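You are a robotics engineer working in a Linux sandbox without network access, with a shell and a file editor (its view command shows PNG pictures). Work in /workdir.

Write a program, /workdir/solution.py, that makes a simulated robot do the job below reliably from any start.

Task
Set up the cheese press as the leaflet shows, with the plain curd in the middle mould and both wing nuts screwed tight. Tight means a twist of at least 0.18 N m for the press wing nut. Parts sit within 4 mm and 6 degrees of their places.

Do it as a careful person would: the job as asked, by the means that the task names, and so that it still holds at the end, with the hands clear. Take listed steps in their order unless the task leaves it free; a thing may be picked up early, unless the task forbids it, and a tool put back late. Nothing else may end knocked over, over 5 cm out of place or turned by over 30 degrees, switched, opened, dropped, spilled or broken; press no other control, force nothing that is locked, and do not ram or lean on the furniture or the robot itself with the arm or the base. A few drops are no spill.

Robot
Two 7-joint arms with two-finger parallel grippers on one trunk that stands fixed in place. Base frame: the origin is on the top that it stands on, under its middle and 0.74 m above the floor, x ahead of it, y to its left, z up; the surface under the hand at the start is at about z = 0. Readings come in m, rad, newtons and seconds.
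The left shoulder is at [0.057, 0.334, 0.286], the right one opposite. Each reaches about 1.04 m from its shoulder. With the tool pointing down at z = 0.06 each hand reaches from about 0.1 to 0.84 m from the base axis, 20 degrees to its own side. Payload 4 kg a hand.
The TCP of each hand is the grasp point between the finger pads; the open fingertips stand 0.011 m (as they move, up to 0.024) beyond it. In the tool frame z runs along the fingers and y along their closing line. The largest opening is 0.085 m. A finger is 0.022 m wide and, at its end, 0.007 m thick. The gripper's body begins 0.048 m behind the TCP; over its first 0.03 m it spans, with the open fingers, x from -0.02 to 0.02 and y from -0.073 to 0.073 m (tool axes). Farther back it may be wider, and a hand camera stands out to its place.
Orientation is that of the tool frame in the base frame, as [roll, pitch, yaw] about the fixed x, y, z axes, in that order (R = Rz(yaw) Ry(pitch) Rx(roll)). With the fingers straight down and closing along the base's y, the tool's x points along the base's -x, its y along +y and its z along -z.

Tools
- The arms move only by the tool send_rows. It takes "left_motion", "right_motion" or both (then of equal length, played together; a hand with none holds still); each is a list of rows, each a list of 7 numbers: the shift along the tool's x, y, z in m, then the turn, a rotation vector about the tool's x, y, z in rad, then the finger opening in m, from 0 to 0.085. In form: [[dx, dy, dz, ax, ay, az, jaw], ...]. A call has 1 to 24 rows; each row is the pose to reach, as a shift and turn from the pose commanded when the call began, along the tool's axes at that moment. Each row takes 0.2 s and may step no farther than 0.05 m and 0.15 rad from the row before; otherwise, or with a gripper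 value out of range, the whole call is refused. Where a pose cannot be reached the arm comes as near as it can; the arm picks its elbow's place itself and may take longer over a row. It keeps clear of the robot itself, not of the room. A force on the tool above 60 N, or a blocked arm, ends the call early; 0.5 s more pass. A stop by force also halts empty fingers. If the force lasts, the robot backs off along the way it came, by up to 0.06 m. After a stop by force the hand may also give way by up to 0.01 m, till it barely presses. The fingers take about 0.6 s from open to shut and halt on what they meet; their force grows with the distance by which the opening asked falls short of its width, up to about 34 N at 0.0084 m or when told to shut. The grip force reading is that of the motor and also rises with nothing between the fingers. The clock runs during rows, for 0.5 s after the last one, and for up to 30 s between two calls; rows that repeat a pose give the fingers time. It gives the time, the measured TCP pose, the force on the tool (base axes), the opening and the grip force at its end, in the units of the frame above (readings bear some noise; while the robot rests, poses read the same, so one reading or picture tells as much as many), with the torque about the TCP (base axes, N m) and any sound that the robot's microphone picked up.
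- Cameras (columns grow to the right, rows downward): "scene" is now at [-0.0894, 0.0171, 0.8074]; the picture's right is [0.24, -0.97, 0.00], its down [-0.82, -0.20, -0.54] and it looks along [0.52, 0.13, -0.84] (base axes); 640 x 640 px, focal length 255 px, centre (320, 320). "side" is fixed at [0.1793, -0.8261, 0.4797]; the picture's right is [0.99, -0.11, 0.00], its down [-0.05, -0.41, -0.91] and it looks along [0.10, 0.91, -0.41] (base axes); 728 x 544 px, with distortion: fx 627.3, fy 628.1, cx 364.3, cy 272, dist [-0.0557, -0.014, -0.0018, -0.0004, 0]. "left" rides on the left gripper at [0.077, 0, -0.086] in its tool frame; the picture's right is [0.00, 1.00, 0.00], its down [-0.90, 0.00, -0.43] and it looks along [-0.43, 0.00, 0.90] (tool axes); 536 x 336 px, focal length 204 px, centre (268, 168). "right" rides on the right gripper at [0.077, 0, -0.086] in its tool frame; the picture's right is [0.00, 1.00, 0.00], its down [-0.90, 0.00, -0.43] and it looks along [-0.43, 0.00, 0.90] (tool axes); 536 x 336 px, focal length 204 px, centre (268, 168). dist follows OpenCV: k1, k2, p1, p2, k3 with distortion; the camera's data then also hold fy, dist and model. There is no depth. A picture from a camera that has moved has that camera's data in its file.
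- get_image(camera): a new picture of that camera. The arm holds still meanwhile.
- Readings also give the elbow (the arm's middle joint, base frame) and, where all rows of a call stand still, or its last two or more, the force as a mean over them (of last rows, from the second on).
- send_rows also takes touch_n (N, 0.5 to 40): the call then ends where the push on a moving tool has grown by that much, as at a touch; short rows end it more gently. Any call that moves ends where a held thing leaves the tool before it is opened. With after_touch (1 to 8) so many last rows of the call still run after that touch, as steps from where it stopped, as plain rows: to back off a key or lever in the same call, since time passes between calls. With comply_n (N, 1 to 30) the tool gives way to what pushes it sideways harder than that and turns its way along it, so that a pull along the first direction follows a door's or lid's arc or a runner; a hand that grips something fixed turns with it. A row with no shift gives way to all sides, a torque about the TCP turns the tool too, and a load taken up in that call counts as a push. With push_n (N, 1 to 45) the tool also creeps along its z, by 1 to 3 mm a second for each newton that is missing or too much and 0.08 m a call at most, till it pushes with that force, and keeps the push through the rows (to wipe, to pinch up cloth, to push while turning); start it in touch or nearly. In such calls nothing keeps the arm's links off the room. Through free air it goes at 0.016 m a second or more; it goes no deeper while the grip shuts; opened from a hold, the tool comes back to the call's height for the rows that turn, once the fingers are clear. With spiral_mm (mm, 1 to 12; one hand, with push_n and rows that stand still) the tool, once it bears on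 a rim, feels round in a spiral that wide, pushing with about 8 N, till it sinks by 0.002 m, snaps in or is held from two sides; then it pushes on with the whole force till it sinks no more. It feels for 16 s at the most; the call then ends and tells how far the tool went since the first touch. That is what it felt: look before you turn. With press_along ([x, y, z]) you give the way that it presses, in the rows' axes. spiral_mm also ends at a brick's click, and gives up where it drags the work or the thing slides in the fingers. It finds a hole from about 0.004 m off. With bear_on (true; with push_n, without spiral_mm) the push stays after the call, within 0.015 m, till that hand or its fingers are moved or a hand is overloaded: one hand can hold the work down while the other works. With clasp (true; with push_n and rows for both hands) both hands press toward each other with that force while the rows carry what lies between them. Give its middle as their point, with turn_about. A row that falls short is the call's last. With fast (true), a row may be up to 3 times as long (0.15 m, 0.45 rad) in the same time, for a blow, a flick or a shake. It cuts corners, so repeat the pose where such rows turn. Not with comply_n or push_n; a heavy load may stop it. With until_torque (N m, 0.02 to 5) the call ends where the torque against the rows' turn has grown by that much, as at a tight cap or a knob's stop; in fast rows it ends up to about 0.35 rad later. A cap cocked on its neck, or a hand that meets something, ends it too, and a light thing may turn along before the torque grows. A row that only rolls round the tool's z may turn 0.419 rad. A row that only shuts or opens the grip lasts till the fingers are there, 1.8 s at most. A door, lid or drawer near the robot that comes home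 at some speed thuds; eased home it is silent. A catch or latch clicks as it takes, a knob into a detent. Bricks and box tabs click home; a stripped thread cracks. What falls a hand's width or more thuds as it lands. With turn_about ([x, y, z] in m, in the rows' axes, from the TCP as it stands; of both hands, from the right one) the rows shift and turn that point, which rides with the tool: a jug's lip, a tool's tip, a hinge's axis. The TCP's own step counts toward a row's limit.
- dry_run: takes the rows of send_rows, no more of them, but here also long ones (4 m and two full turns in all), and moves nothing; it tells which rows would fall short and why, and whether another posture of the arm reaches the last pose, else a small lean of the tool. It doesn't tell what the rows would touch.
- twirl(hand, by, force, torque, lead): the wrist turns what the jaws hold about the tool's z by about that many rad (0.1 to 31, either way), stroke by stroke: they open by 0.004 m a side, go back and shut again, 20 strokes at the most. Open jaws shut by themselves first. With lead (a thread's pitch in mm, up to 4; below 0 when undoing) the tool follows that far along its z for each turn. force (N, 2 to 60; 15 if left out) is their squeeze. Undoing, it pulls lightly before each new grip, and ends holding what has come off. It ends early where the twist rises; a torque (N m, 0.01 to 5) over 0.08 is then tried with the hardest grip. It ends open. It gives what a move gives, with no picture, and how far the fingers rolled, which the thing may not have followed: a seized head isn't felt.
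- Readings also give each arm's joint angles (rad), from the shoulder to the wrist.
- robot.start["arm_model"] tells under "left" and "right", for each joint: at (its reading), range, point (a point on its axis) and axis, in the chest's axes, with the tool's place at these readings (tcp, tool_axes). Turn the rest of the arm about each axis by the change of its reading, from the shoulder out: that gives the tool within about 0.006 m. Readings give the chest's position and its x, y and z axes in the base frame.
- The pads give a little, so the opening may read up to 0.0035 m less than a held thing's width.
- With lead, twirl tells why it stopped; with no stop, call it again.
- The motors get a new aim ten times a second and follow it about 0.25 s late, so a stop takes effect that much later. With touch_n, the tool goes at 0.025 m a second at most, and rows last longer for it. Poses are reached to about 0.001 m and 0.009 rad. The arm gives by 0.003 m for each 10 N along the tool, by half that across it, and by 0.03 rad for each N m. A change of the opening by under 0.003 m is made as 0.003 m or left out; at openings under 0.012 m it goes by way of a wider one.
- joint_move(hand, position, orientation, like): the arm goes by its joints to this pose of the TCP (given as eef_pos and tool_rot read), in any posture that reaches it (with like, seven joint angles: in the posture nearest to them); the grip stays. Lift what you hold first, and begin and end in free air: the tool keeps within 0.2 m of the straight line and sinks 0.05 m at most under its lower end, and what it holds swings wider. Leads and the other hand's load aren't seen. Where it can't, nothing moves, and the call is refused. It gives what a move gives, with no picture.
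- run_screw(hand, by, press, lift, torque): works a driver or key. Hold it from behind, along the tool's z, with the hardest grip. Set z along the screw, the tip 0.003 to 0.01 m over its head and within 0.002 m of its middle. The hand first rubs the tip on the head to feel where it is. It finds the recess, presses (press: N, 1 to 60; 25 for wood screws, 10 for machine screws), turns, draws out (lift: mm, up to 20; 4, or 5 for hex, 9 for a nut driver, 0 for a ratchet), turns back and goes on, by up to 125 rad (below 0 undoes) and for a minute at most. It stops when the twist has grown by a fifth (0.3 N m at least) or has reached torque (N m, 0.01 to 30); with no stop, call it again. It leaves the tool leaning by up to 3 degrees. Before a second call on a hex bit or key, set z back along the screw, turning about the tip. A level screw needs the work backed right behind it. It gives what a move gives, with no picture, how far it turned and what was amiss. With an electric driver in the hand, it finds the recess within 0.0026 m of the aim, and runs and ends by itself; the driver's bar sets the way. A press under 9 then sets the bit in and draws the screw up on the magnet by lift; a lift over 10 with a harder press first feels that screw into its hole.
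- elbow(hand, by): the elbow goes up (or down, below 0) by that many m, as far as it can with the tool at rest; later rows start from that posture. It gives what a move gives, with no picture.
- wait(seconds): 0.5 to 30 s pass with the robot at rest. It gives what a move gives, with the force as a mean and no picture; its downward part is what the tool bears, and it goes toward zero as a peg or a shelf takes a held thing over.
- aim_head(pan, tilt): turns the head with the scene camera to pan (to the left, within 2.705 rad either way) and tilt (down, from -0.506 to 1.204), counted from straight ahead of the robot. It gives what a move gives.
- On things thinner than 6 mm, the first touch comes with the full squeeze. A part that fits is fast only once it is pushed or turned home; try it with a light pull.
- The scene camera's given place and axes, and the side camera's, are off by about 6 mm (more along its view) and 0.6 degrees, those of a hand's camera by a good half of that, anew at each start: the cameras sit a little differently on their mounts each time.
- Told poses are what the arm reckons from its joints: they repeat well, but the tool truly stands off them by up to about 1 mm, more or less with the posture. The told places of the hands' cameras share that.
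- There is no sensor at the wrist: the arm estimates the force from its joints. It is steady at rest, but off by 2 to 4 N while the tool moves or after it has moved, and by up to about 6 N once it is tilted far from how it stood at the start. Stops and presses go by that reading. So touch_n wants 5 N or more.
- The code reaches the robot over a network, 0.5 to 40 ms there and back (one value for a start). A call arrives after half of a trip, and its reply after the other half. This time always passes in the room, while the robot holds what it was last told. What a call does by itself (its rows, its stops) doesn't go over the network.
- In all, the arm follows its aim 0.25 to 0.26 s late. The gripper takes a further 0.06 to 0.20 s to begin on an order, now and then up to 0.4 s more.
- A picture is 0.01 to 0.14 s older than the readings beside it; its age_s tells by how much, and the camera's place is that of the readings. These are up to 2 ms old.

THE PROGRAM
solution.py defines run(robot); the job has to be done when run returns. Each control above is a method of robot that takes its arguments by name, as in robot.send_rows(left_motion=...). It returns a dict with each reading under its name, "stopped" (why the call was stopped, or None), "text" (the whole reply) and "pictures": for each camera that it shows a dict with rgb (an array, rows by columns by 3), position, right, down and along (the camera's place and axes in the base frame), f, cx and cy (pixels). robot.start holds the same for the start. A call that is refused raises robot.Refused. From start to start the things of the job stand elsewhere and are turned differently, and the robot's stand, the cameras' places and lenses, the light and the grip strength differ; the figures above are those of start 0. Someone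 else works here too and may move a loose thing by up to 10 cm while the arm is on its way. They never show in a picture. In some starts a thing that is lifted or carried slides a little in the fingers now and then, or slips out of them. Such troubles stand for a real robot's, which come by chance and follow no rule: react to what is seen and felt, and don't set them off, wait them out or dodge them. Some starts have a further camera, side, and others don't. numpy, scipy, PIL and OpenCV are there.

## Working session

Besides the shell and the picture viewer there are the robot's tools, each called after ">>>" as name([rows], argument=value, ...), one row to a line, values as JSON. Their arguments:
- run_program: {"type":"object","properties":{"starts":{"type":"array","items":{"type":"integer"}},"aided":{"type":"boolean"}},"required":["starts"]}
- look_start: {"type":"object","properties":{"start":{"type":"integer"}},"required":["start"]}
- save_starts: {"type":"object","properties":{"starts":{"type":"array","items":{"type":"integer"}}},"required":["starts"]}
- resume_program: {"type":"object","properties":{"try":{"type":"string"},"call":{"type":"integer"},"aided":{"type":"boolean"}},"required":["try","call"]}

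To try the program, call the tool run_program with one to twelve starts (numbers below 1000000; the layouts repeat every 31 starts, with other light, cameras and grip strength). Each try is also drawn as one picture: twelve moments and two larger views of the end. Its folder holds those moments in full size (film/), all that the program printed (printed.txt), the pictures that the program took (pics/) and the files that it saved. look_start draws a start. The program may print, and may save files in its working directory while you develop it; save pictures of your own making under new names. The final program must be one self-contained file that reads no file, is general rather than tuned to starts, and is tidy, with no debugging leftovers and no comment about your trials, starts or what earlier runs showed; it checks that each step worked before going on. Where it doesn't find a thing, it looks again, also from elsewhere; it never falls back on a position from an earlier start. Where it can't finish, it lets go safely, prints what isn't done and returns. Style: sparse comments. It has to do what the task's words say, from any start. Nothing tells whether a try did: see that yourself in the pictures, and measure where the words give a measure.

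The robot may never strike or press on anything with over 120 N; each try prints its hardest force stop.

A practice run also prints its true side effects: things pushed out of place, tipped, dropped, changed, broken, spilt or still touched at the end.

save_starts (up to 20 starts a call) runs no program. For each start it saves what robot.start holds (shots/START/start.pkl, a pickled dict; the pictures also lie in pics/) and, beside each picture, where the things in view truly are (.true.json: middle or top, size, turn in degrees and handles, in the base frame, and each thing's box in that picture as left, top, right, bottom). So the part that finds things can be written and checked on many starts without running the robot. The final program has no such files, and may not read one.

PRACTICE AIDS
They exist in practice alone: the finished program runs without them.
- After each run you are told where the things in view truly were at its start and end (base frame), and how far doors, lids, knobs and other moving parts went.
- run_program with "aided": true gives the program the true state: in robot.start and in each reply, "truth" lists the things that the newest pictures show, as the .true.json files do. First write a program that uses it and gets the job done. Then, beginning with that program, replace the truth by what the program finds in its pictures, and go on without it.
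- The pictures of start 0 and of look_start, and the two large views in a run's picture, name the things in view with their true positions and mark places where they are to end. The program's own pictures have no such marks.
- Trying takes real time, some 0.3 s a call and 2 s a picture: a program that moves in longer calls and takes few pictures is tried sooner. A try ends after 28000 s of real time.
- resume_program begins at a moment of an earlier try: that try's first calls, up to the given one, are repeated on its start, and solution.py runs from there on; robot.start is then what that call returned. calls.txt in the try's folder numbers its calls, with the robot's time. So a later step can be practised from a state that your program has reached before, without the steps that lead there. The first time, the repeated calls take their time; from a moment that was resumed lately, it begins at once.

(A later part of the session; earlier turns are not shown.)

```bash
cd /workdir; sed -n 296,520p dev/p6_job.py
```

```text
        return [t for t in self.loose if t.kind is kind or t.kind in lookalikes(kind) and not t.inspected]

    def choose(self, seat):
        """The part to take next; while there is none, it looks the table over afresh and from more places."""
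        kind, views = seat.kind, []
        for lookouts in (LOOKOUTS, MORE_LOOKOUTS):
            if any(t.kind is kind for t in self.loose) or views and self.candidates(kind):
                break
            views += [v for arm in self.arms for v in self.look_from(arm, lookouts)]
            self.loose = [t for t in self.loose if (t.inspected or t.kind not in SMALL_STEEL)
                          and judge(t.kind, t.pose, nearest(views, t.middle), self.screens(t)) > 0.25]
            self.take_stock(views)
        if not self.candidates(kind):
            hunches = [t.pose for t in detect(lookalikes(kind) * 2, views, self.loose + self.fitted, self.room, 0.35)]
            nooks = [self.foot.pose * Pose((x, 0, 0.05)) for x in (0, 0.1, -0.1)]
            note('  hunches', [p.p / MM for p in hunches])  #D
            if not any(self.seek(Thing(kind, pose), views) for pose in hunches[:3] + nooks):
                raise Missing(f'no {kind.name} is in sight')
        return min(self.candidates(kind), key=lambda t: 2 * (t.kind is not kind) + (t.pose.tilt > FALLEN) + (t.score < 0.36)
                   + np.linalg.norm(t.middle - seat.pose().p) - 1.5 * self.over_press(t.middle))

    def inspect(self, arm, thing, tool):
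        """Measures the part anew from above the tool pose that will take it."""
        bottom, top = np.sort(thing.pose(thing.shape.corners)[:, 2])[[0, -1]]
        views, screens = [self.single_out(thing, v) for v in self.look_closely(arm, tool, top)], self.screens(thing)
        floor = 0 if thing.kind.long else self.room.level(thing.middle + 0.025 * Cylinder.ring(8)).min()
        heights = HEIGHTS + max(bottom, floor) - 0.008 if max(bottom, floor) > 0.024 else HEIGHTS[HEIGHTS > floor - MM]
        for reach, turns in ((10, [0]), (20, range(-21, 22, 7) if thing.kind.long else [0])):
            seen = max((right_way_up(locate(lookalikes(thing.kind), thing.middle, thing.pose.yaw + a * DEG, views, self.room, reach,
                                            screens, heights)) for a in turns), key=lambda t: t.score)
            if seen.score > (0.6 if seen.kind.long else 0.38) and ends_show(seen.kind, seen.pose, views, screens):
                break
        note('  seen', seen.kind.name, '%.2f' % seen.score, 'moved', (seen.middle - thing.middle) / MM, 'z %.1f tilt %.1f' % (seen.pose.p[2] / MM, seen.pose.tilt / DEG))  #D
        self.bring_to_rest(seen, views, screens)
        snap('see ' + seen.kind.name, views, [(seen.shape, seen.pose)])  #D
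        seen.pose = min((seen.pose * Pose(R=turn(s * Z)) for s in spins(seen.kind)), key=lambda p: np.linalg.norm(p.R - thing.pose.R))
        seen.inspected, seen.misses, seen.drags = True, thing.misses, thing.drags
        self.loose[self.loose.index(thing)] = seen
        self.check_there(arm, seen, views[-1], ends_show(seen.kind, seen.pose, views, screens))
        return seen

    def bring_to_rest(self, thing, views, screens):
        """Refines the pose of a part that is level or has fallen, knowing what it rests on."""
        pose, level = thing.pose, thing.pose.tilt < 2 * DEG
        if level or pose.tilt > FALLEN:
            pose = Pose(pose.p, turn_onto(pose.R[:, 2], Z) @ pose.R) if level else pose
            gap = pose(thing.shape.corners)[:, 2].min() - np.median(self.room.level(pose(thing.shape.core)))
            rests = -(6.5 if thing.kind.long else 4) * MM < gap < (2.5 if level else 4) * MM
            thing.pose = fit(thing.shape, pose + Z * -gap * rests, views, (1, 1, 0.15 if rests else 1),
                             (0.01, 0.01, 2) if level else 1.5, screens=screens)

    def check_there(self, arm, thing, view, sure=True):
        score = sure * judge(thing.kind, thing.pose, [view], self.screens(thing))
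        note('  there %.2f support %.2f' % (score, support(thing.shape, thing.pose, [view], self.screens(thing))))  #D
        if score < 0.3: snap('there ' + thing.kind.name, [view], [(thing.shape, thing.pose)])  #D
        if score < (max(0.15, 0.4 * thing.score) if thing.kind in (WASHER, *SMALL_STEEL) else max(0.22, 0.5 * thing.score)):
            if self.over_press(thing.middle, 0.06) and thing.misses < 2:
                thing.misses += 1
                self.lose(arm, thing)
            else:
                self.loose.remove(thing)
            raise Trouble(f'the {thing.kind.name} is no longer there')

    # ------------------------------------------------------------ planning

    def strain(self, arm, tool, jaw, but=()):
        """What it costs to have the tool there: little where the arm is at ease and the hand is clear of things."""
        ease = min(arm.ease(tool), arm.ease(tool + Z * 0.07))
        if ease < 0:
            return np.inf
        points = tool(gripper_points(round(jaw, 3)))
        if points[:, 2].min() < -0.5 * MM:
            return np.inf
        room = min(self.clearance(points + Z * z, but) for z in (0, 0.015, 0.035))
        room = min(room, self.room.distance(tool(gripper_points(round(max(0, jaw - 0.007), 3)))))
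        memory = sum(12 * np.exp(-np.sum((tool.R - p.R) ** 2) * 4 - np.sum((tool.p - p.p) ** 2) / 0.002) for a, p in self.failed if a is arm)
        return (12 * max(0, 0.35 - ease) + 6 * np.clip(0.3 - arm.ease(aloft(tool)), 0, 1) + max(0, 3 - room / (4 * MM)) ** 2
                + 30 * (room < 0) + 2 * np.linalg.norm(tool.p - arm.shoulder) + memory)

    def release_height(self, tool, jaw):
        """How far above its seat a part must be let go for the fingers to stay clear."""
        points = tool(gripper_points(round(jaw, 3)))
        return next((z for z in np.arange(0, 0.04, 0.5 * MM) if all(t.distance(points + Z * z) > 1.3 * MM for t in self.fitted[1:])), 0.04)

    def seatings(self, arm, seat, held_at):
        """Cost, turn and last joint's angle for each way round that a part held like this can be seated."""
        kind, found = seat.kind, []
        for spin in SPINS if kind is NUT else spins(kind):
            tool = seat.pose() * Pose(R=turn(spin * Z)) * held_at
            if not kind.long and seat.on_rod:
                tool = tool + Z * (seat.depth + 0.02)
            elif not seat.on_rod:
                tool = tool + Z * max(0.006, seat.depth + 0.01 - HOLDS[kind][1][0][1] * MM)
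            cost, roll = self.strain(arm, tool, HOLDS[kind][0] * MM + 0.008, [arm.held]), arm.posture(tool)[6]
            found.append((cost + (kind is NUT) * 2 * abs(roll * arm.side + 2.2), spin, roll))
        return found

    def feasible(self, arm, *tools):
        """Whether the arm gets to these tool poses in turn, by way of the air above them."""
        self.make_way(arm)
        stops = [pose for tool in tools for pose in (aloft(tool), tool, aloft(tool))]
        return arm.reaches([aloft(arm.aim)] + stops[:-1])

    def best(self, options):
        """The cheapest of the options (cost, arm, tool poses, ...); one that the arm would fall short of costs more."""
        options = sorted(options, key=lambda o: o[0])
        for cost, arm, tools, *rest in options[:14]:
            if cost < options[0][0] + 30 and cost < 60 and self.feasible(arm, *tools):
                return cost, arm, tools, *rest
        return options[0][0] + 30, *options[0][1:]

    def easiest(self, tools, jaw, but=()):
        _, arm, (tool,) = self.best([(self.strain(arm, tool, jaw, but), arm, (tool,)) for arm in self.arms for tool in tools])
        return arm, tool

    def plan(self, thing, seat):
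        """Cost, arm, tool poses for taking and for seating, and turn at the seat."""
        kind, found = thing.kind, []
        for arm, (rank, hold) in itertools.product(self.arms, enumerate(HOLDS[kind][1])):
            ends = self.seatings(arm, seat, grasp(kind, hold, 0))
            for spin in spins(kind):
                tool = thing.pose * grasp(kind, hold, spin)
                if kind is WASHER and hold[1] < 0 and abs(tool.R[:, 1] @ self.foot.pose.R[:, 0]) < 0.985:
                    continue  # the fingers would land on the rails that it lies on
                cost, roll = self.strain(arm, tool, opening(HOLDS[kind][0] * MM), [thing]), arm.posture(tool)[6]
                end_cost, end_spin = min((c + 0.2 * abs(r - roll), s) for c, s, r in ends)
                over_seat = aloft(seat.pose() * Pose(R=turn(end_spin * Z)) * grasp(kind, hold, 0))
                found.append((cost + end_cost + 0.7 * rank + 0.1 * abs(abs(roll) - 1.5), arm, (tool, over_seat), end_spin - spin))
        cost, arm, tools, spin = self.best(found)  #D
        note('  plan', arm.name, 'cost %.1f' % cost, 'lean %.0f' % (180 - tools[0].tilt / DEG), tools[0].p, arm.posture(tools[0])[[1, 3, 5, 6]])  #D
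        return cost, arm, tools, spin  #D
        return self.best(found)

    def shift_grasps(self, thing):
        """Cost, arm, tool pose and width of each way to take a part only to move it, with the turn that rights it."""
        kind, pose = thing.kind, thing.pose
        fallen, floor = pose.tilt > FALLEN, self.room.level(thing.middle) + 0.6 * MM
        axis = unit(np.cross(pose.R[:, 2], Z)) if FALLEN < pose.tilt < 170 * DEG else pose.R[:, 1]
        width, z, places = (np.array(v) * MM for v in (WING_TIPS if kind is NUT and fallen else SHIFT_HOLDS[kind]))
        leans = np.array([0, -15, 15, -35, 35, 55][:1 + 2 * fallen if kind is NUT else 6]) * DEG
        safe = np.arctan2(kind.shape.size[1], kind.height) - 18 * DEG
        for arm, spin, lean, x in itertools.product(self.arms, (0, np.pi) if fallen else spins(kind), leans, places):
            R, point = down(np.arctan2(axis[1], axis[0]) - np.pi / 2 + spin, lean), pose(np.array([x, 0, z]))
            if kind is NUT and fallen:
                point[2] += 1.5 * MM - abs(pose.R[2, 0]) * width / 2
            # A part that lies low is taken near the lower corner of the leaning fingertips.
            sine, cosine, depth = abs(np.sin(lean)), np.cos(lean), point[2] - floor
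            corner = np.clip(0.011 - (depth - 4 * MM * cosine) / sine, 0, 0.006) if lean else 0
            beyond = min(4 * MM, (depth - (0.011 - corner) * sine) / cosine)
            aside = np.sign(R[2, 0]) * corner * R[:, 0]
            if kind is NUT and aside @ pose.R[:, 2] < 0:
                continue  # the lower wing would wedge under the fingertip
            tool = Pose(point + (beyond - tip(width)) * R[:, 2] + aside, R)
            cost = self.strain(arm, tool, opening(width), [thing]) + abs(lean) + 50 * abs(x) * kind.long + 6 * max(0, 2 - beyond / MM)
            turns = lean + np.array([40, 25]) * DEG if spin else np.array([68, 55, 40]) * DEG - lean
            for angle in set(turns.clip(0, pose.tilt)) if fallen else (0,):
                left = fallen * (pose.tilt - angle)
                yield cost + 3 * left + np.clip(40 * (left - safe), 0, 20 if kind is NUT else 12), arm, tool, width, axis * angle

    def plan_shift(self, thing):
        """Cost, arm, tool poses for taking and for setting down, and width, to stand a part up or get it to a free place."""
        kind, pose, found = thing.kind, thing.pose, [(np.inf, None, (None, None), 0)]
        spots = [p for p in self.room.spots if self.clearance(p + Z * 0.01 + Cylinder.ring(8) * 0.02, [thing]) > 0.029]
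        spots = sorted((p for p in spots if np.linalg.norm(p - thing.middle) > 0.03), key=lambda p: np.linalg.norm(p - thing.middle))
        yaws = np.arange(0, 2, 1 if kind.long else 0.25) * np.pi + (self.foot.pose.yaw - pose.yaw) * kind.long
        for cost, arm, tool, width, righting in sorted(self.shift_grasps(thing), key=lambda g: g[0])[:12]:
            part, ends = pose.turned(righting) if pose.tilt > FALLEN else Pose(pose.p, turn(pose.yaw * Z)), []
            for spot, yaw in itertools.product(spots[:12:1 if kind.long else 3], yaws):
                end = part.turned(yaw * Z)
                end = end + (spot - end(kind.shape.middle)) * (1, 1, 0)
                low = np.vstack([end(kind.shape.corners), (end * pose.inv * tool)(pad(width, 1).corners)])[:, 2].min()
                end = end + Z * (spot[2] - low)
                if cost < 60 and self.clearance(end(np.vstack([kind.shape.corners, kind.shape.core])), [thing]) > 0.008:
                    last = end * pose.inv * tool
                    strain = self.strain(arm, last + Z * MM, opening(width), [thing])
                    ends.append((cost + strain + 2 * np.linalg.norm(last.p - tool.p), arm, (tool, last), width))
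            found += sorted(ends, key=lambda e: e[0])[:1]
        cost, arm, (tool, last), width = self.best(found)  #D
        note('  shift', 'cost %.1f' % cost, arm and (arm.name, (pose.inv(tool(tip(width) * Z)) / MM).round(), '%.0f' % (180 - tool.tilt / DEG), last.p, '%.0f' % (180 - last.tilt / DEG)))  #D
        return cost, arm, (tool, last), width  #D
        return self.best(found)

    def gain(self, thing, shift):
        """The room that a part has round its middle after a level shift; negative if it would run into something."""
        points = thing.pose(np.vstack([part[0] for part in thing.shape.fixed])) + Z * 1.5 * MM
        waist = points[np.linalg.norm(points - thing.middle, axis=1) < 0.06]
        gaps = [self.clearance(points + share * shift, [thing]) for share in np.linspace(0, 1, 6)]
        falls = self.room.level(thing.middle + 1.3 * shift) != self.room.level(thing.middle)
        return self.clearance(waist + shift, [thing]) - 0.1 * np.linalg.norm(shift) - (falls or min(gaps) < min(gaps[0], 0.003) - MM)

    def plan_push(self, thing):
        """Cost, arm, and tool poses before and after a push with the side of the fingertips."""
        found = []
        for way in Cylinder.ring(16):
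            behind = thing.middle - way * (((thing.middle - thing.pose(thing.shape.corners)) @ way).max() + 0.016)
            tips, gain = self.room.level(behind + 0.018 * Cylinder.ring(12)).max() + 1.5 * MM, self.gain(thing, way * PUSH)
            for arm, spin in itertools.product(self.arms, (0, np.pi)):
                tool = upright_tool(behind, tips, np.arctan2(way[1], way[0]) + spin, 0.006)
                tools = tool, tool + way * (PUSH + 0.005)
                found.append((max(self.strain(arm, t, 0.006, [thing]) for t in tools) + 600 * (0.03 - gain), arm, tools))
        return self.best(found)

    # ------------------------------------------------------------ picking up

    def take(self, arm, thing, held_at, width):
        kind, tool, jaw = thing.kind, thing.pose * held_at, opening(width)
        up, corners = thing.pose.R[:, 2] if thing.pose.tilt < FALLEN else Z, thing.pose(thing.shape.corners)
        if not arm.reaches([tool]):
            raise Trouble(f'the {kind.name} is out of reach this way')
        thing.misses += 1
        tips = (tool(pad(jaw, 1).corners) @ up).min()
        near = tool + up * ((corners @ up).max() + 0.007 - tips)
        arm.go(near + Z * max(0, arm.aim.p[2] - near.p[2] - 0.01), jaw)
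        blocked = arm.blocked(near)
        self.check_there(arm, thing, arm.look())
        flat = kind is WASHER and corners[:, 2].max() < self.room.level(thing.middle) + 0.0045
        if blocked or arm.blocked(tool + Z * -0.004 * flat, 0.008 if flat else 0.015):
            note('  touched short', (arm.tool.p - tool.p) / MM)  #D
            if (arm.tool.p - tool.p) @ up > 2.5 * MM + max(0, (corners @ up).min() - tips):
                raise Trouble(f'the fingers met something beside the {kind.name}')
            arm.rise(0.8 * MM if flat else 1.2 * MM)
        if kind in CURDS:
            taken = arm.grasp_softly(width)
        else:
            arm.grasp(width - (5 if kind is MOULD else 9) * MM)
```

```bash
cd /workdir; sed -n 520,712p dev/p6_job.py
```

```text
            arm.grasp(width - (5 if kind is MOULD else 9) * MM)
            taken = abs(arm.width - width + MM) < 2.8 * MM and arm.grips()
        note('  grip %.1f' % (arm.width / MM), (arm.tool.p - tool.p) / MM, 'F', arm.squeeze, 'jaw %.1f' % (arm.jaw / MM))  #D
        if not taken:
            arm.grasp(max(jaw, arm.width + 0.005))
            raise Trouble(f'the fingers missed the {kind.name}')
        arm.held, arm.grip = thing, held_at.inv + (arm.tool.inv * thing.pose)(held_at.p) * (1, 0, 1)
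        self.failed.pop()
        thing.misses, arm.taken_at = 0, arm.tool
        if self.over_press(thing.middle):
            self.draw_out(arm)
        else:
            try:
                arm.go(arm.aim + up * 0.025, step=0.015)
            except Slip:
                if not arm.grips():  # a light grip can pass for a slip
                    raise

    def approach(self, arm, thing, tool):
        self.failed.append((arm, tool))
        return self.inspect(arm, thing, tool)

    def pick(self, arm, thing, held_at):
        width = HOLDS[thing.kind][0] * MM
        seen = self.approach(arm, thing, thing.pose * held_at)
        before, now = (self.strain(arm, t.pose * held_at, opening(width), [seen]) for t in (thing, seen))
        if seen.kind is not thing.kind or seen.pose.tilt > FALLEN or now > before + 4:
            self.failed.pop()
            raise Trouble(f'the {thing.kind.name} lies otherwise than it seemed')
        self.take(arm, seen, held_at, width)

    def shift(self, thing, neighbours=True):
        """Stands a fallen part up, or gets one that is hard to take to a free place."""
        for looked in (False, True):
            cost, arm, (tool, last), width = self.plan_shift(thing)
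            kind, fallen = thing.kind, thing.pose.tilt > FALLEN
            awkward = cost > 28 + 12 * fallen and (cost > 60 or thing.drags <= thing.misses)
            if awkward and kind.long:
                return self.drag(thing)
            if awkward and fallen and thing.drags < 4:
                if looked:
                    return self.push(thing)
                _, arm, (tool, _) = self.plan_push(thing)
                tool = tool + (thing.middle - tool.p) * (1, 1, 0)
            elif cost > 60:
                break
            elif looked:
                self.failed.append((arm, tool))
                self.travel(arm, tool + Z * 0.06, OPEN)
                self.take(arm, thing, thing.pose.inv * tool, width)
                return self.set_down(arm, last)
            thing = self.approach(arm, thing, tool)
            self.failed.pop()
            if thing.kind is not kind or (thing.pose.tilt > FALLEN) != fallen:
                return None
        thing.misses += 1
        close = [t for t in self.loose if t is not thing and t.distance(thing.pose(thing.shape.corners)) < 0.025]
        if neighbours and close and thing.score > 0.3:
            return self.shift(close[thing.misses % len(close)], False)
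        self.loose.remove(thing)
        raise Trouble(f'the {thing.kind.name} is out of reach')

    def drag(self, thing):
        """Presses the shut fingers on a long part that they can't get round, and slides it to where it has more room."""
        arm, tool = self.easiest([upright_tool(thing.middle, thing.middle[2] + 0.015, yaw, 0) for yaw in SPINS], 0, [thing])
        thing = self.approach(arm, thing, tool)
        tool = upright_tool(thing.middle, thing.middle[2], tool.yaw + np.pi, 0)
        shift = max((way * length for way in Cylinder.ring(16) for length in (0.025, 0.045, 0.07)), key=lambda s: self.gain(thing, s))
        thing.drags += 1
        self.travel(arm, tool + Z * 0.045, 0)
        if arm.blocked(tool + Z * -0.008, 0.012):
            start = arm.tool
            with contextlib.suppress(Short):
                arm.send(arm.way(arm.aim, arm.aim + shift, 0.004, 1), push_n=min(16, 5 + 3 * thing.drags))
            thing.pose = thing.pose + (arm.tool.p - start.p) * (1, 1, 0)
            note('  dragged', shift / MM, (arm.tool.p - start.p) / MM, arm.force, 'from z %.1f' % ((start.p[2] - tip(0)) / MM))  #D
        arm.rise(0.04)

    def push(self, thing):
        """Pushes a small part that the fingers can't get round away from what it lies against."""
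        cost, arm, (tool, last) = self.plan_push(thing)
        note('  push', arm.name, 'cost %.1f' % cost, tool.p / MM, last.p / MM)  #D
        thing.drags += 1
        self.failed.append((arm, tool))
        if cost < 60:
            self.travel(arm, tool + Z * (thing.kind.height + 0.015), 0.006)
            if not arm.blocked(tool, 0.015):
                arm.blocked(last, 0.015)
                thing.pose = thing.pose + (arm.tool.p - tool.p) * (1, 1, 0) * PUSH / (PUSH + 0.005)
                arm.go(arm.aim + unit(tool.p - last.p) * 0.004)
            note('  pushed', (arm.tool.p - last.p) / MM)  #D
            arm.rise(0.04)

    def set_down(self, arm, tool):
        thing = arm.held
        self.travel(arm, tool + Z * 0.03)
        arm.feel(tool + Z * -0.002, 0.012, 6)
        thing.pose = arm.tool * arm.grip
        self.let_go(arm)
        if thing.pose.tilt < FALLEN:
            thing.pose.R = turn_onto(thing.pose.R[:, 2], Z) @ thing.pose.R
        arm.go(arm.aim + Z * 0.05, step=0.015)
        note('  set down', thing.middle)  #D

    def let_go(self, arm):
        arm.held = None
        arm.set_jaw(arm.width + 0.011)

    def over_press(self, point, width=0.035):
        return np.all(np.abs(self.foot.pose.inv(point)[:2]) < (0.145, width))

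    def draw_out(self, arm):
        """Lifts the held part clear of the rods with little force; where it is fast, it is left there."""
        bottom = (arm.tool * arm.grip)(arm.held.shape.corners)[:, 2].min()
        target = arm.aim + Z * max(0.012, self.foot.pose.p[2] + (ROD_TOP + 8) * MM - bottom)
        for _ in range(4):
            arm.feel(target, 0.025, 8)
            if arm.tool.p[2] > target.p[2] - 0.003:
                return
            if arm.held.kind is not NUT:
                arm.wriggle(arm.aim, -0.004, MM, 8)
        arm.held.pose = arm.tool * arm.grip
        self.let_go(arm)
        raise Trouble('a part is stuck on the press')

    # ------------------------------------------------------------ putting in place

    def measure_grip(self, arm, grip, views, bumped):
        """Measures how the part sits in the fingers; returns whether the last view shows that it has slid from grip."""
        kind, shape, views, pads = arm.held.kind, arm.held.shape, [v.in_hand() for v in views], grip.inv(Z * 0.014)
        if not arm.grips():
            raise Slip(f'the {kind.name} is not in the fingers')
        kept = fit(shape, grip, views, (0.7, 0.15, 0.5), (0.2, 0.5 if kind.long else 1.5, 0.2), about=pads)
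        angles = np.arange(-6, 7) * (1.5 if kind.long else 3) * DEG if kind not in CURDS else [0]
        sink, slides, a = -arm.tool.R[2], lattice(15, 1), support(shape, kept, views[-1:])
        if a > 0.35:  # left alone, a part only slides downward
            slides = slides[(bumped | (slides[:, 0] > -2.5 * MM)) & (kind.long | (np.abs(slides[:, 1]) < 3.5 * MM))]
        slid = search(shape, [grip.turned(a * Y, Z * 0.014) for a in angles], views[-1:], slides @ [sink, np.cross(Y, sink), Y])[0][1]
        slid = fit(shape, slid, views[-1:], (1.5, 0.15, 1.5), (0.2, 0.5 if kind in CURDS else 3, 0.2), about=pads)
        b = support(shape, slid, views[-1:])
        note('  in hand %.2f %.2f' % (a, b), *[np.r_[(p(pads) - grip(pads)) / MM, turn_of(p.R @ grip.R.T)[1] / DEG] for p in (kept, slid)], 'w %.1f' % (arm.width / MM))  #D
        arm.grip = slid if b > (1 if kind.long or kind in (MOULD, WASHER) else 1.15) * a + 0.04 else kept
        held_well = a > 0.45 and np.abs(arm.grip(shape.corners) - grip(shape.corners)).max() < 5 * MM and ends_show(kind, arm.grip, views)
        if kind.long and self.regrips < 2 and not held_well:
            self.regrips += 1
            raise Trouble(f'the {kind.name} has slid in the fingers')
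        return arm.grip is slid

    def sight(self, arm, seat, views):
        """The seat, as this hand's camera finds it from close by."""
        base, shape = seat.base, seat.base.shape
        if seat.on_rod:
            rods = [part for s in (1, -1) if s * seat.offset[0] >= 0 for part in rod_end(s)]
            shape = Shape(rods + (FOOT.shape.solids[:1] if seat.kind.long else []), gap=1)
        screens = [[(t.shape, t.pose) for t in self.fitted if t is not base] + [(arm.held.shape, v.tool * arm.grip)] for v in views]
        if not seat.on_rod:
            shifts = lattice(7, 0.7)
            merits = sum(scores(shape, base.pose, [v], shifts, 0, s, most=200) for v, s in zip(views, screens))
            note('  coarse', shifts[merits.argmax()] / MM, '%.2f' % (merits.max() / merits[np.linalg.norm(shifts, axis=1) < 1.6 * MM].max()))  #D
            if merits.max() > 1.08 * merits[np.linalg.norm(shifts, axis=1) < 1.6 * MM].max():
                base.pose = base.pose + shifts[merits.argmax()]

        def moved(x):
            return nudge(base.pose, np.r_[x[:3], 0, 0, x[3]], seat.offset)
        x = solve(lambda x: [(v, shape, v.pose.inv * moved(x), s, True) for v, s in zip(views, screens)],
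                  (MM, MM, 0.5 * MM, (0.1 if seat.kind.long else 0.001) * DEG), (3, 2, 1.5, 1.25))
        note('  seat', x[:3] / MM, '%.2f' % (x[3] / DEG), 'support', np.array([support(shape, moved(x), [v], s) for v, s in zip(views, screens)]))  #D
        for v in views: snap('seat ' + seat.kind.name, [v], [(arm.held.shape, v.tool * arm.grip), (shape, moved(x))])  #D
        if max((support(shape, moved(x), [v], s) for v, s in zip(views[:-1], screens)), default=1) < 0.3:
            raise Trouble(f'the {base.kind.name} is not where it was')
        if base.kind is MOULD and base.misses < 2 and np.linalg.norm((moved(x).p - base.seat.pose().p)[:2]) > 4.5 * MM:
            base.misses += 1
            raise Trouble('a mould is off its boss')
        return seat.pose(moved(x))

    def line_up(self, arm, seat, spun, bumped):
        """Looks at the seat and the held part from beside and over it; returns the part's goal."""
        kind, grip, views, since = seat.kind, arm.grip, [], 0
        planned = grip
        hover = seat.pose() * spun * grip.inv + Z * (seat.depth + 0.012)
        away = unit(-hover.R[:, 0] * (1, 1, 0)) * (0.055 if kind.long else 0.048)
        asides = [hover + turn(a * DEG * Z) @ away + Z * 0.006 for a in ((80, -80) if kind.long else (30, -30, 70, -70, 100, -100))]
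        asides = [p for p in asides if arm.ease(p) > 0 and self.clearance(self.outline(arm, p), [arm.held]) > 0.006]
        for pose in asides[:2] + [hover]:
            self.travel(arm, pose + Z * max(0, (pose * planned).p[2] - (pose * arm.grip).p[2]))
            views.append(arm.look())
            if self.measure_grip(arm, grip, views[since:], bumped and len(views) == 1):
                grip, since = arm.grip, len(views) - 1
        return self.sight(arm, seat, views) * spun

    def enter(self, arm, seat, tool, lowest, attempt):
        """Lowers the held part into the seat's mouth; returns whether it went in."""
        marks = arm.grip(np.array([[s * ROD_X * MM * seat.kind.long, 0, 0] for s in (1, -1)]))
```

```bash
cd /workdir; cat dev/p5_arm.py dev/p15_grip.py
```

```text
# ---------------------------------------------------------------- the arms

SHOULDER, UPPER_ARM, FOREARM, WRIST = np.array([0.06, 0.33, 0.2858]), 0.4208, 0.3143, 0.3095
LIMITS = np.array([3.054, 2.2, 3.054, 2.53, 3.054, 2.04, 3.054])
TIGHT = 0.3


def down(yaw, lean=0.0):
    """Fingers down. At yaw 0 the camera is on the robot's side; a lean brings it over the fingertips."""
    return turn(yaw * Z) @ turn(lean * Y) @ np.diag([-1.0, 1, -1])


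def between(a, b, shares, laps=0):
    """Poses on the straight way from a to b, with whole extra laps about the upright."""
    q = Rotation.from_matrix(b.R @ a.R.T).as_quat()
    twist = wrap(2 * np.arctan2(q[2], q[3])) + 2 * np.pi * laps
    swing = turn_of(turn(-twist * Z) @ b.R @ a.R.T)
    return [Pose(a.p + t * (b.p - a.p), turn(t * twist * Z) @ turn(t * swing) @ a.R) for t in shares]


class Arm:
    def __init__(self, robot, name):
        self.robot, self.name, self.side = robot, name, 1 if name == 'left' else -1
        self.shoulder = SHOULDER * (1, self.side, 1)
        self.home = Pose((0.33, 0.56 * self.side, 0.34), down(80 * DEG * self.side))
        self.mount, self.white, self.jaw, self.aim = CAMERA, np.zeros(3), OPEN, Pose()
        self.held = self.grip = self.taken_at = None
        self.read(robot.start)

    def read(self, reply):
        def value(key):
            return np.array(reply[f'{self.name}_{key}'], float)
        self.tool = Pose(value('eef_pos'), Rotation.from_euler('xyz', value('tool_rot')).as_matrix())
        self.force, self.torque, self.joints = value('force'), value('ft_torque'), value('joint angles')
        self.width, self.squeeze, self.elbow = float(value('grip_width')), float(value('finger_force')), value('elbow')
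        # The arm rests within half a step of what it was told, so the aim is kept unless the reading rules it out.
        off, twist = self.aim.p - self.tool.p, turn_of(self.aim.R @ self.tool.R.T)
        known = np.linalg.norm(off) < 2.5 * MM and np.linalg.norm(twist) < DEG
        self.aim = self.tool.turned(known * twist.clip(-0.3 * DEG, 0.3 * DEG)) + known * off.clip(-0.55 * MM, 0.55 * MM)
        return reply.get('stopped')

    def posture(self, tool, swivel=0.3):
        """Joint angles for a tool pose, with the elbow up and a little outward."""
        v = tool(-WRIST * Z) - self.shoulder
        span, u = np.linalg.norm(v).clip(0.15, UPPER_ARM + FOREARM - 1e-4), unit(v)
        up = turn(-self.side * swivel * u) @ unit(Z - u[2] * u)
        along = (UPPER_ARM ** 2 - FOREARM ** 2 + span ** 2) / (2 * span * UPPER_ARM)
        upper, hinge = along * u + np.sqrt(1 - along ** 2) * up, np.cross(up, u)
        frame = np.stack([np.cross(hinge, upper), hinge, upper], 1)
        bend = np.arccos((span ** 2 - UPPER_ARM ** 2 - FOREARM ** 2) / (2 * UPPER_ARM * FOREARM))
        wrist = (frame @ turn(bend * Y)).T @ tool.R @ np.diag([-1.0, -1, 1])
        first, last = (Rotation.from_matrix(m).as_euler('ZYZ') for m in (frame, wrist))
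        return np.r_[first, bend, last] * (-self.side, 1, self.side, 1, self.side, 1, self.side)

    def ease(self, tool):
        """The least angle that a joint has left before its stop or before the arm is straight."""
        q = self.posture(tool)
        return min((LIMITS - np.abs(q) - (0, 0, 0, -0.1, 0, 0, 0.4)).min(), q[3] - 0.35, q[5] - 0.1)

    def laps(self, a, b, roll):
        """The way round from a to b that keeps the last joint, now at roll, within its range."""
        def worst(laps):
            q = np.unwrap([self.posture(p)[6] for p in between(a, b, np.linspace(0, 1, 9), laps)])
            return abs(q[-1] + 2 * np.pi * np.round((roll - q[0]) / (2 * np.pi)))
        return min((0, 1, -1), key=worst)

    def way(self, a, b, step, turn_step, laps=0, gentle=False):
        fine = between(a, b, (0, 0.1), laps)
        size = max(np.linalg.norm(b.p - a.p) / step, 10 * np.linalg.norm(turn_of(fine[1].R @ fine[0].R.T)) / turn_step)
        if not gentle or size < 1:
            count = max(1, int(np.ceil(size)))
            return between(a, b, np.arange(1, count + 1) / count, laps)
        steps = np.r_[0.3, 0.65, np.ones(max(0, int(np.ceil(size - 1.9)))), 0.65, 0.3]
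        return between(a, b, np.cumsum(steps) / steps.sum(), laps)

    def rows(self, poses, start, jaw):
        return {f'{self.name}_motion': [[*(start.inv * p).p.tolist(), *turn_of(start.R.T @ p.R).tolist(), float(jaw)] for p in poses]}

    def send(self, poses, jaw=None, **options):
        """Returns whether a touch or a twist that was asked for ended the call."""
        self.jaw = self.jaw if jaw is None else float(np.clip(jaw, 0, OPEN))
        try:
            reply = self.robot.send_rows(**self.rows(poses, self.aim, self.jaw), **options)
        except self.robot.Refused as refusal:
            raise Trouble(refusal)
        self.aim = poses[-1]
        stopped = self.read(reply)
        if stopped and 'asked' not in stopped: note('   stop', stopped[:150], self.force, self.torque)  #D
        if stopped and not (options and 'asked' in stopped or 'spiral_mm' in options and 'sank' in stopped):
            raise (Slip if 'left the tool' in stopped else Trouble)(stopped)
        if not stopped and (np.linalg.norm(self.tool.p - poses[-1].p) > 0.012 or np.linalg.norm(self.tool.R - poses[-1].R) > 0.1):
            note('   short', (self.tool.p - poses[-1].p) / MM, turn_of(self.tool.R @ poses[-1].R.T) / DEG, poses[-1].p, self.joints)  #D
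            raise Short(f'the {self.name} hand fell short')
        return bool(stopped)

    def follow(self, poses, jaw=None, **options):
        return any(self.send(poses[k:k + 22], jaw, **options) for k in range(0, len(poses), 22))

    def go(self, target, jaw=None, step=0.045, laps=0):
        self.follow(self.way(self.aim, target, step, 0.14, laps, True), jaw)

    def rise(self, height):
        """Goes up; where the robot itself or the arm's length is in the way, by a step toward the middle of the table."""
        top = self.aim.p[2] + height
        for _ in range(2):
            with contextlib.suppress(Short):
                return self.go(self.aim + Z * (top - self.aim.p[2]))
            self.feel(self.aim + 0.045 * unit((0.42 * X - self.aim.p) * (1, 0.5, 0)))
        self.go(self.aim + Z * (top - self.aim.p[2]))

    def roll(self, angle, step, about=None, **options):
        """Turns clockwise, seen from above."""
        angles = np.linspace(0, angle, int(np.ceil(abs(angle) / step)) + 1)[1:]
        return self.follow([self.aim * Pose(R=turn(a * Z)) if about is None else self.aim.turned(-a * Z, about) for a in angles], **options)

    def stroke(self, left, free):
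        """Turns a wing nut clockwise; returns how far, and whether it got tight.

        The twist reads differently after each move, so the nut must also stand fast several times running,
        unless its wings pry the fingers open, which takes more than the twist that is needed."""
        total, stalls, wary, twist, pried = 0.0, 0, 0, 0.0, max(self.width, 0.0152) + 1.2 * MM
        while left > 0.05 or stalls:
            before, asked = self.tool, 0.06 if stalls else min(left, 0.14) if wary > 0 else left
            stopped = self.roll(asked, 0.14, until_torque=TIGHT if wary > 0 else TIGHT - 0.05)
            angle = asked / 2 - wrap(self.tool.yaw - before.yaw + asked / 2)
            total, left, wary = total + angle, left - max(angle, 0.02), 5 if stopped else wary - 1
            stalls = stalls + 1 if stopped and angle < 0.035 else 0
            twist = max(twist, self.twist() - free) if stalls else 0.0
            if stopped or wary > 0: note('      roll', stopped, '%.2f twist %.2f w %.1f' % (angle, twist, self.width / MM))  #D
            if self.width > pried or stalls >= (4 if twist > TIGHT else 9):
                return total, True
        return total, False

    def settle(self, target, points, within):
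        """Comes at the target anew from above until the points (tool frame) stand right, seen from above."""
        self.go(target)
        for k in range(14):
            if np.linalg.norm((self.tool(points) - target(points))[:, :2], axis=1).max() < within * (1 + k / 10):
                break
            away = turn(k * 2.4 * Z) @ (2.5 * MM, 0, 2 * MM)
            self.send([target.turned(10 * away * (1, 1, (-1) ** k)) + away, target])
        note('   settle', k, (self.tool(points) - target(points)).ravel() / MM)  #D

    def feel(self, target, speed=0.02, force=7):
        """Moves until it touches something; returns whether it did."""
        return self.follow(self.way(self.aim, target, speed * 0.2, 0.03), touch_n=force)

    def blocked(self, target, speed=0.02):
        """Like feel, but the touch has to show twice, since setting off can pass for one."""
        return self.feel(target, speed) and self.feel(target, speed)

    def held_down(self):
        """Whether what the fingers grip stands up to a light pull."""
        start = self.tool
        if self.feel(start + Z * 0.008, 0.005, 7) and self.force[2] > -4:
            self.feel(self.aim + Z * 0.005, 0.005, 6)
        note('  pulled', (self.tool.p - start.p) / MM, self.force)  #D
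        return self.tool.p[2] < start.p[2] + 0.0018

    def wriggle(self, start, depth, radius, force=12):
        """Goes down from the start in small circles, so that an edge can't stay caught on a step."""
        self.follow([start + radius * (k < 20) * turn(k * np.pi / 3 * Z)[:, 0] + -depth * k / 20 * Z for k in range(21)], touch_n=force)

    def set_jaw(self, jaw):
        self.send([self.aim], jaw)

    def grasp(self, jaw):
        try:
            self.set_jaw(jaw)
        except Slip:
            self.set_jaw(jaw)

    def grasp_softly(self, width):
        """Closes on soft food just far enough to bear it; returns whether it does."""
        for short in (3, 3.8, 4.6, 5.4, 6.4):
            self.grasp(width - short * MM)
            if self.steady(lambda: self.squeeze, 5) > 1.1:
                return True
            self.grasp(width + 0.008)
        return False

    def reaches(self, stops):
        poses, roll = [self.aim], self.joints[6]
        for stop in stops:
            poses += self.way(poses[-1], stop, 0.25, 0.9, self.laps(poses[-1], stop, roll))
            roll = self.posture(stop)[6]
        try:
            reply = self.robot.dry_run(**self.rows(poses[1:25], self.aim, self.jaw))
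        except self.robot.Refused:
            note('  dry refused')  #D
            return False
        if reply.get(f'{self.name} hand would fall short'): note('  dry', reply['text'][:260])  #D
        return not reply.get(f'{self.name} hand would fall short')

    @property
    def wound_up(self):
        wrist = unit(self.tool(-WRIST * Z) - self.shoulder)
        outward = self.side * unit(np.cross(Z, wrist)) @ (self.elbow - self.shoulder)
        return self.joints[1] < 0 or self.joints[5] < 0 or outward < -0.08 or abs(self.joints[0]) > 2.2

    def unwind(self, tool):
        """Goes by its joints to the usual posture; only high above the work."""
        try:
            self.read(self.robot.joint_move(hand=self.name, position=tool.p.tolist(), like=self.posture(tool).tolist(),
                                            orientation=Rotation.from_matrix(tool.R).as_euler('xyz').tolist()))
        except self.robot.Refused:
            self.go(tool, laps=self.laps(self.tool, tool, self.joints[6]))

    def steady(self, reading, count):
        values = []
        for _ in range(count):
            self.read(self.robot.wait(seconds=0.5))
            values.append(reading())
        note('     steady', np.array(values))  #D
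        return np.median(values)

    def twist(self):
        """The torque that resists a clockwise turn."""
        return self.steady(lambda: self.torque[2], 3)

    def grips(self):
        return self.width > 1.5 * MM and (self.squeeze > 1 or self.steady(lambda: self.squeeze, 4) > 0.3)

    def look(self):
        self.read(self.robot.wait(seconds=0.5))
        picture = self.robot.get_image(camera=self.name)['pictures'][self.name]
        picture['n'] = count_picture()  #D
        return View(picture, self.tool, min(self.width, OPEN), self.mount, self.white)


# ---------------------------------------------------------------- the gripper (tool frame)

OPEN = 0.085
CAMERA = Pose((0.0767, 0, -0.086), turn(-0.44481 * Y) @ turn(90 * DEG * Z))


def tip(jaw):
    """How far the fingertips stand beyond the TCP."""
    return np.sqrt(0.055 ** 2 - (jaw / 2 - 0.0062) ** 2) - 0.0305


def pad(jaw, side, grow=0.0):
    y, z = jaw / 2 / MM, tip(jaw) / MM
    return box(-11 - grow, 11 + grow, side * (y + 0.3 - grow), side * (y + 6.7 + grow), z - 37.5, z + grow)


def linkage(jaw):
    y, z = jaw / 2 / MM, tip(jaw) / MM
    bodies = [box(-19, 19, -22, 22, -70, -50)]
    for s in (1, -1):
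        bodies += [Prism([(-8, s * a, b) for a, b in ((y + 6, z - 3), (y + 14, z - 15), (y + 18, z - 40), (y + 6, z - 40))], (16, 0, 0)),
                   Prism([(-20, s * a, b) for a, b in ((y + 1, z - 39), (y + 31, z - 39), (y / 3 + 59, -78), (6, -78))], (40, 0, 0))]
    return bodies


def gripper_outline(jaw):
    return [b.corners for b in linkage(jaw) + [pad(jaw, 1, 1), pad(jaw, -1, 1), box(-40, 40, -60, 60, -80, -70)]]


@functools.lru_cache(maxsize=40)
def gripper_points(jaw):
    """Points all over the hand and wrist, for keeping them clear of things."""
    bodies = linkage(jaw) + [pad(jaw, 1, 0.3), pad(jaw, -1, 0.3), box(62, 92, -14, 14, -104, -73), box(30, 75, -12, 12, -125, -88),
                             box(30, 72, -46, 46, -165, -128)]
    points = [part[0] for body in bodies for part in body.edges(5 * MM)]
    points += [(a + b) / 2 for body in bodies for a, b in itertools.combinations_with_replacement(body.corners, 2)]
    rings = [Cylinder.ring(28) * (0.04 if z > -0.09 else 0.05) + z * Z for z in np.arange(-0.075, -0.36, -0.012)]
    return np.vstack(points + rings)
```

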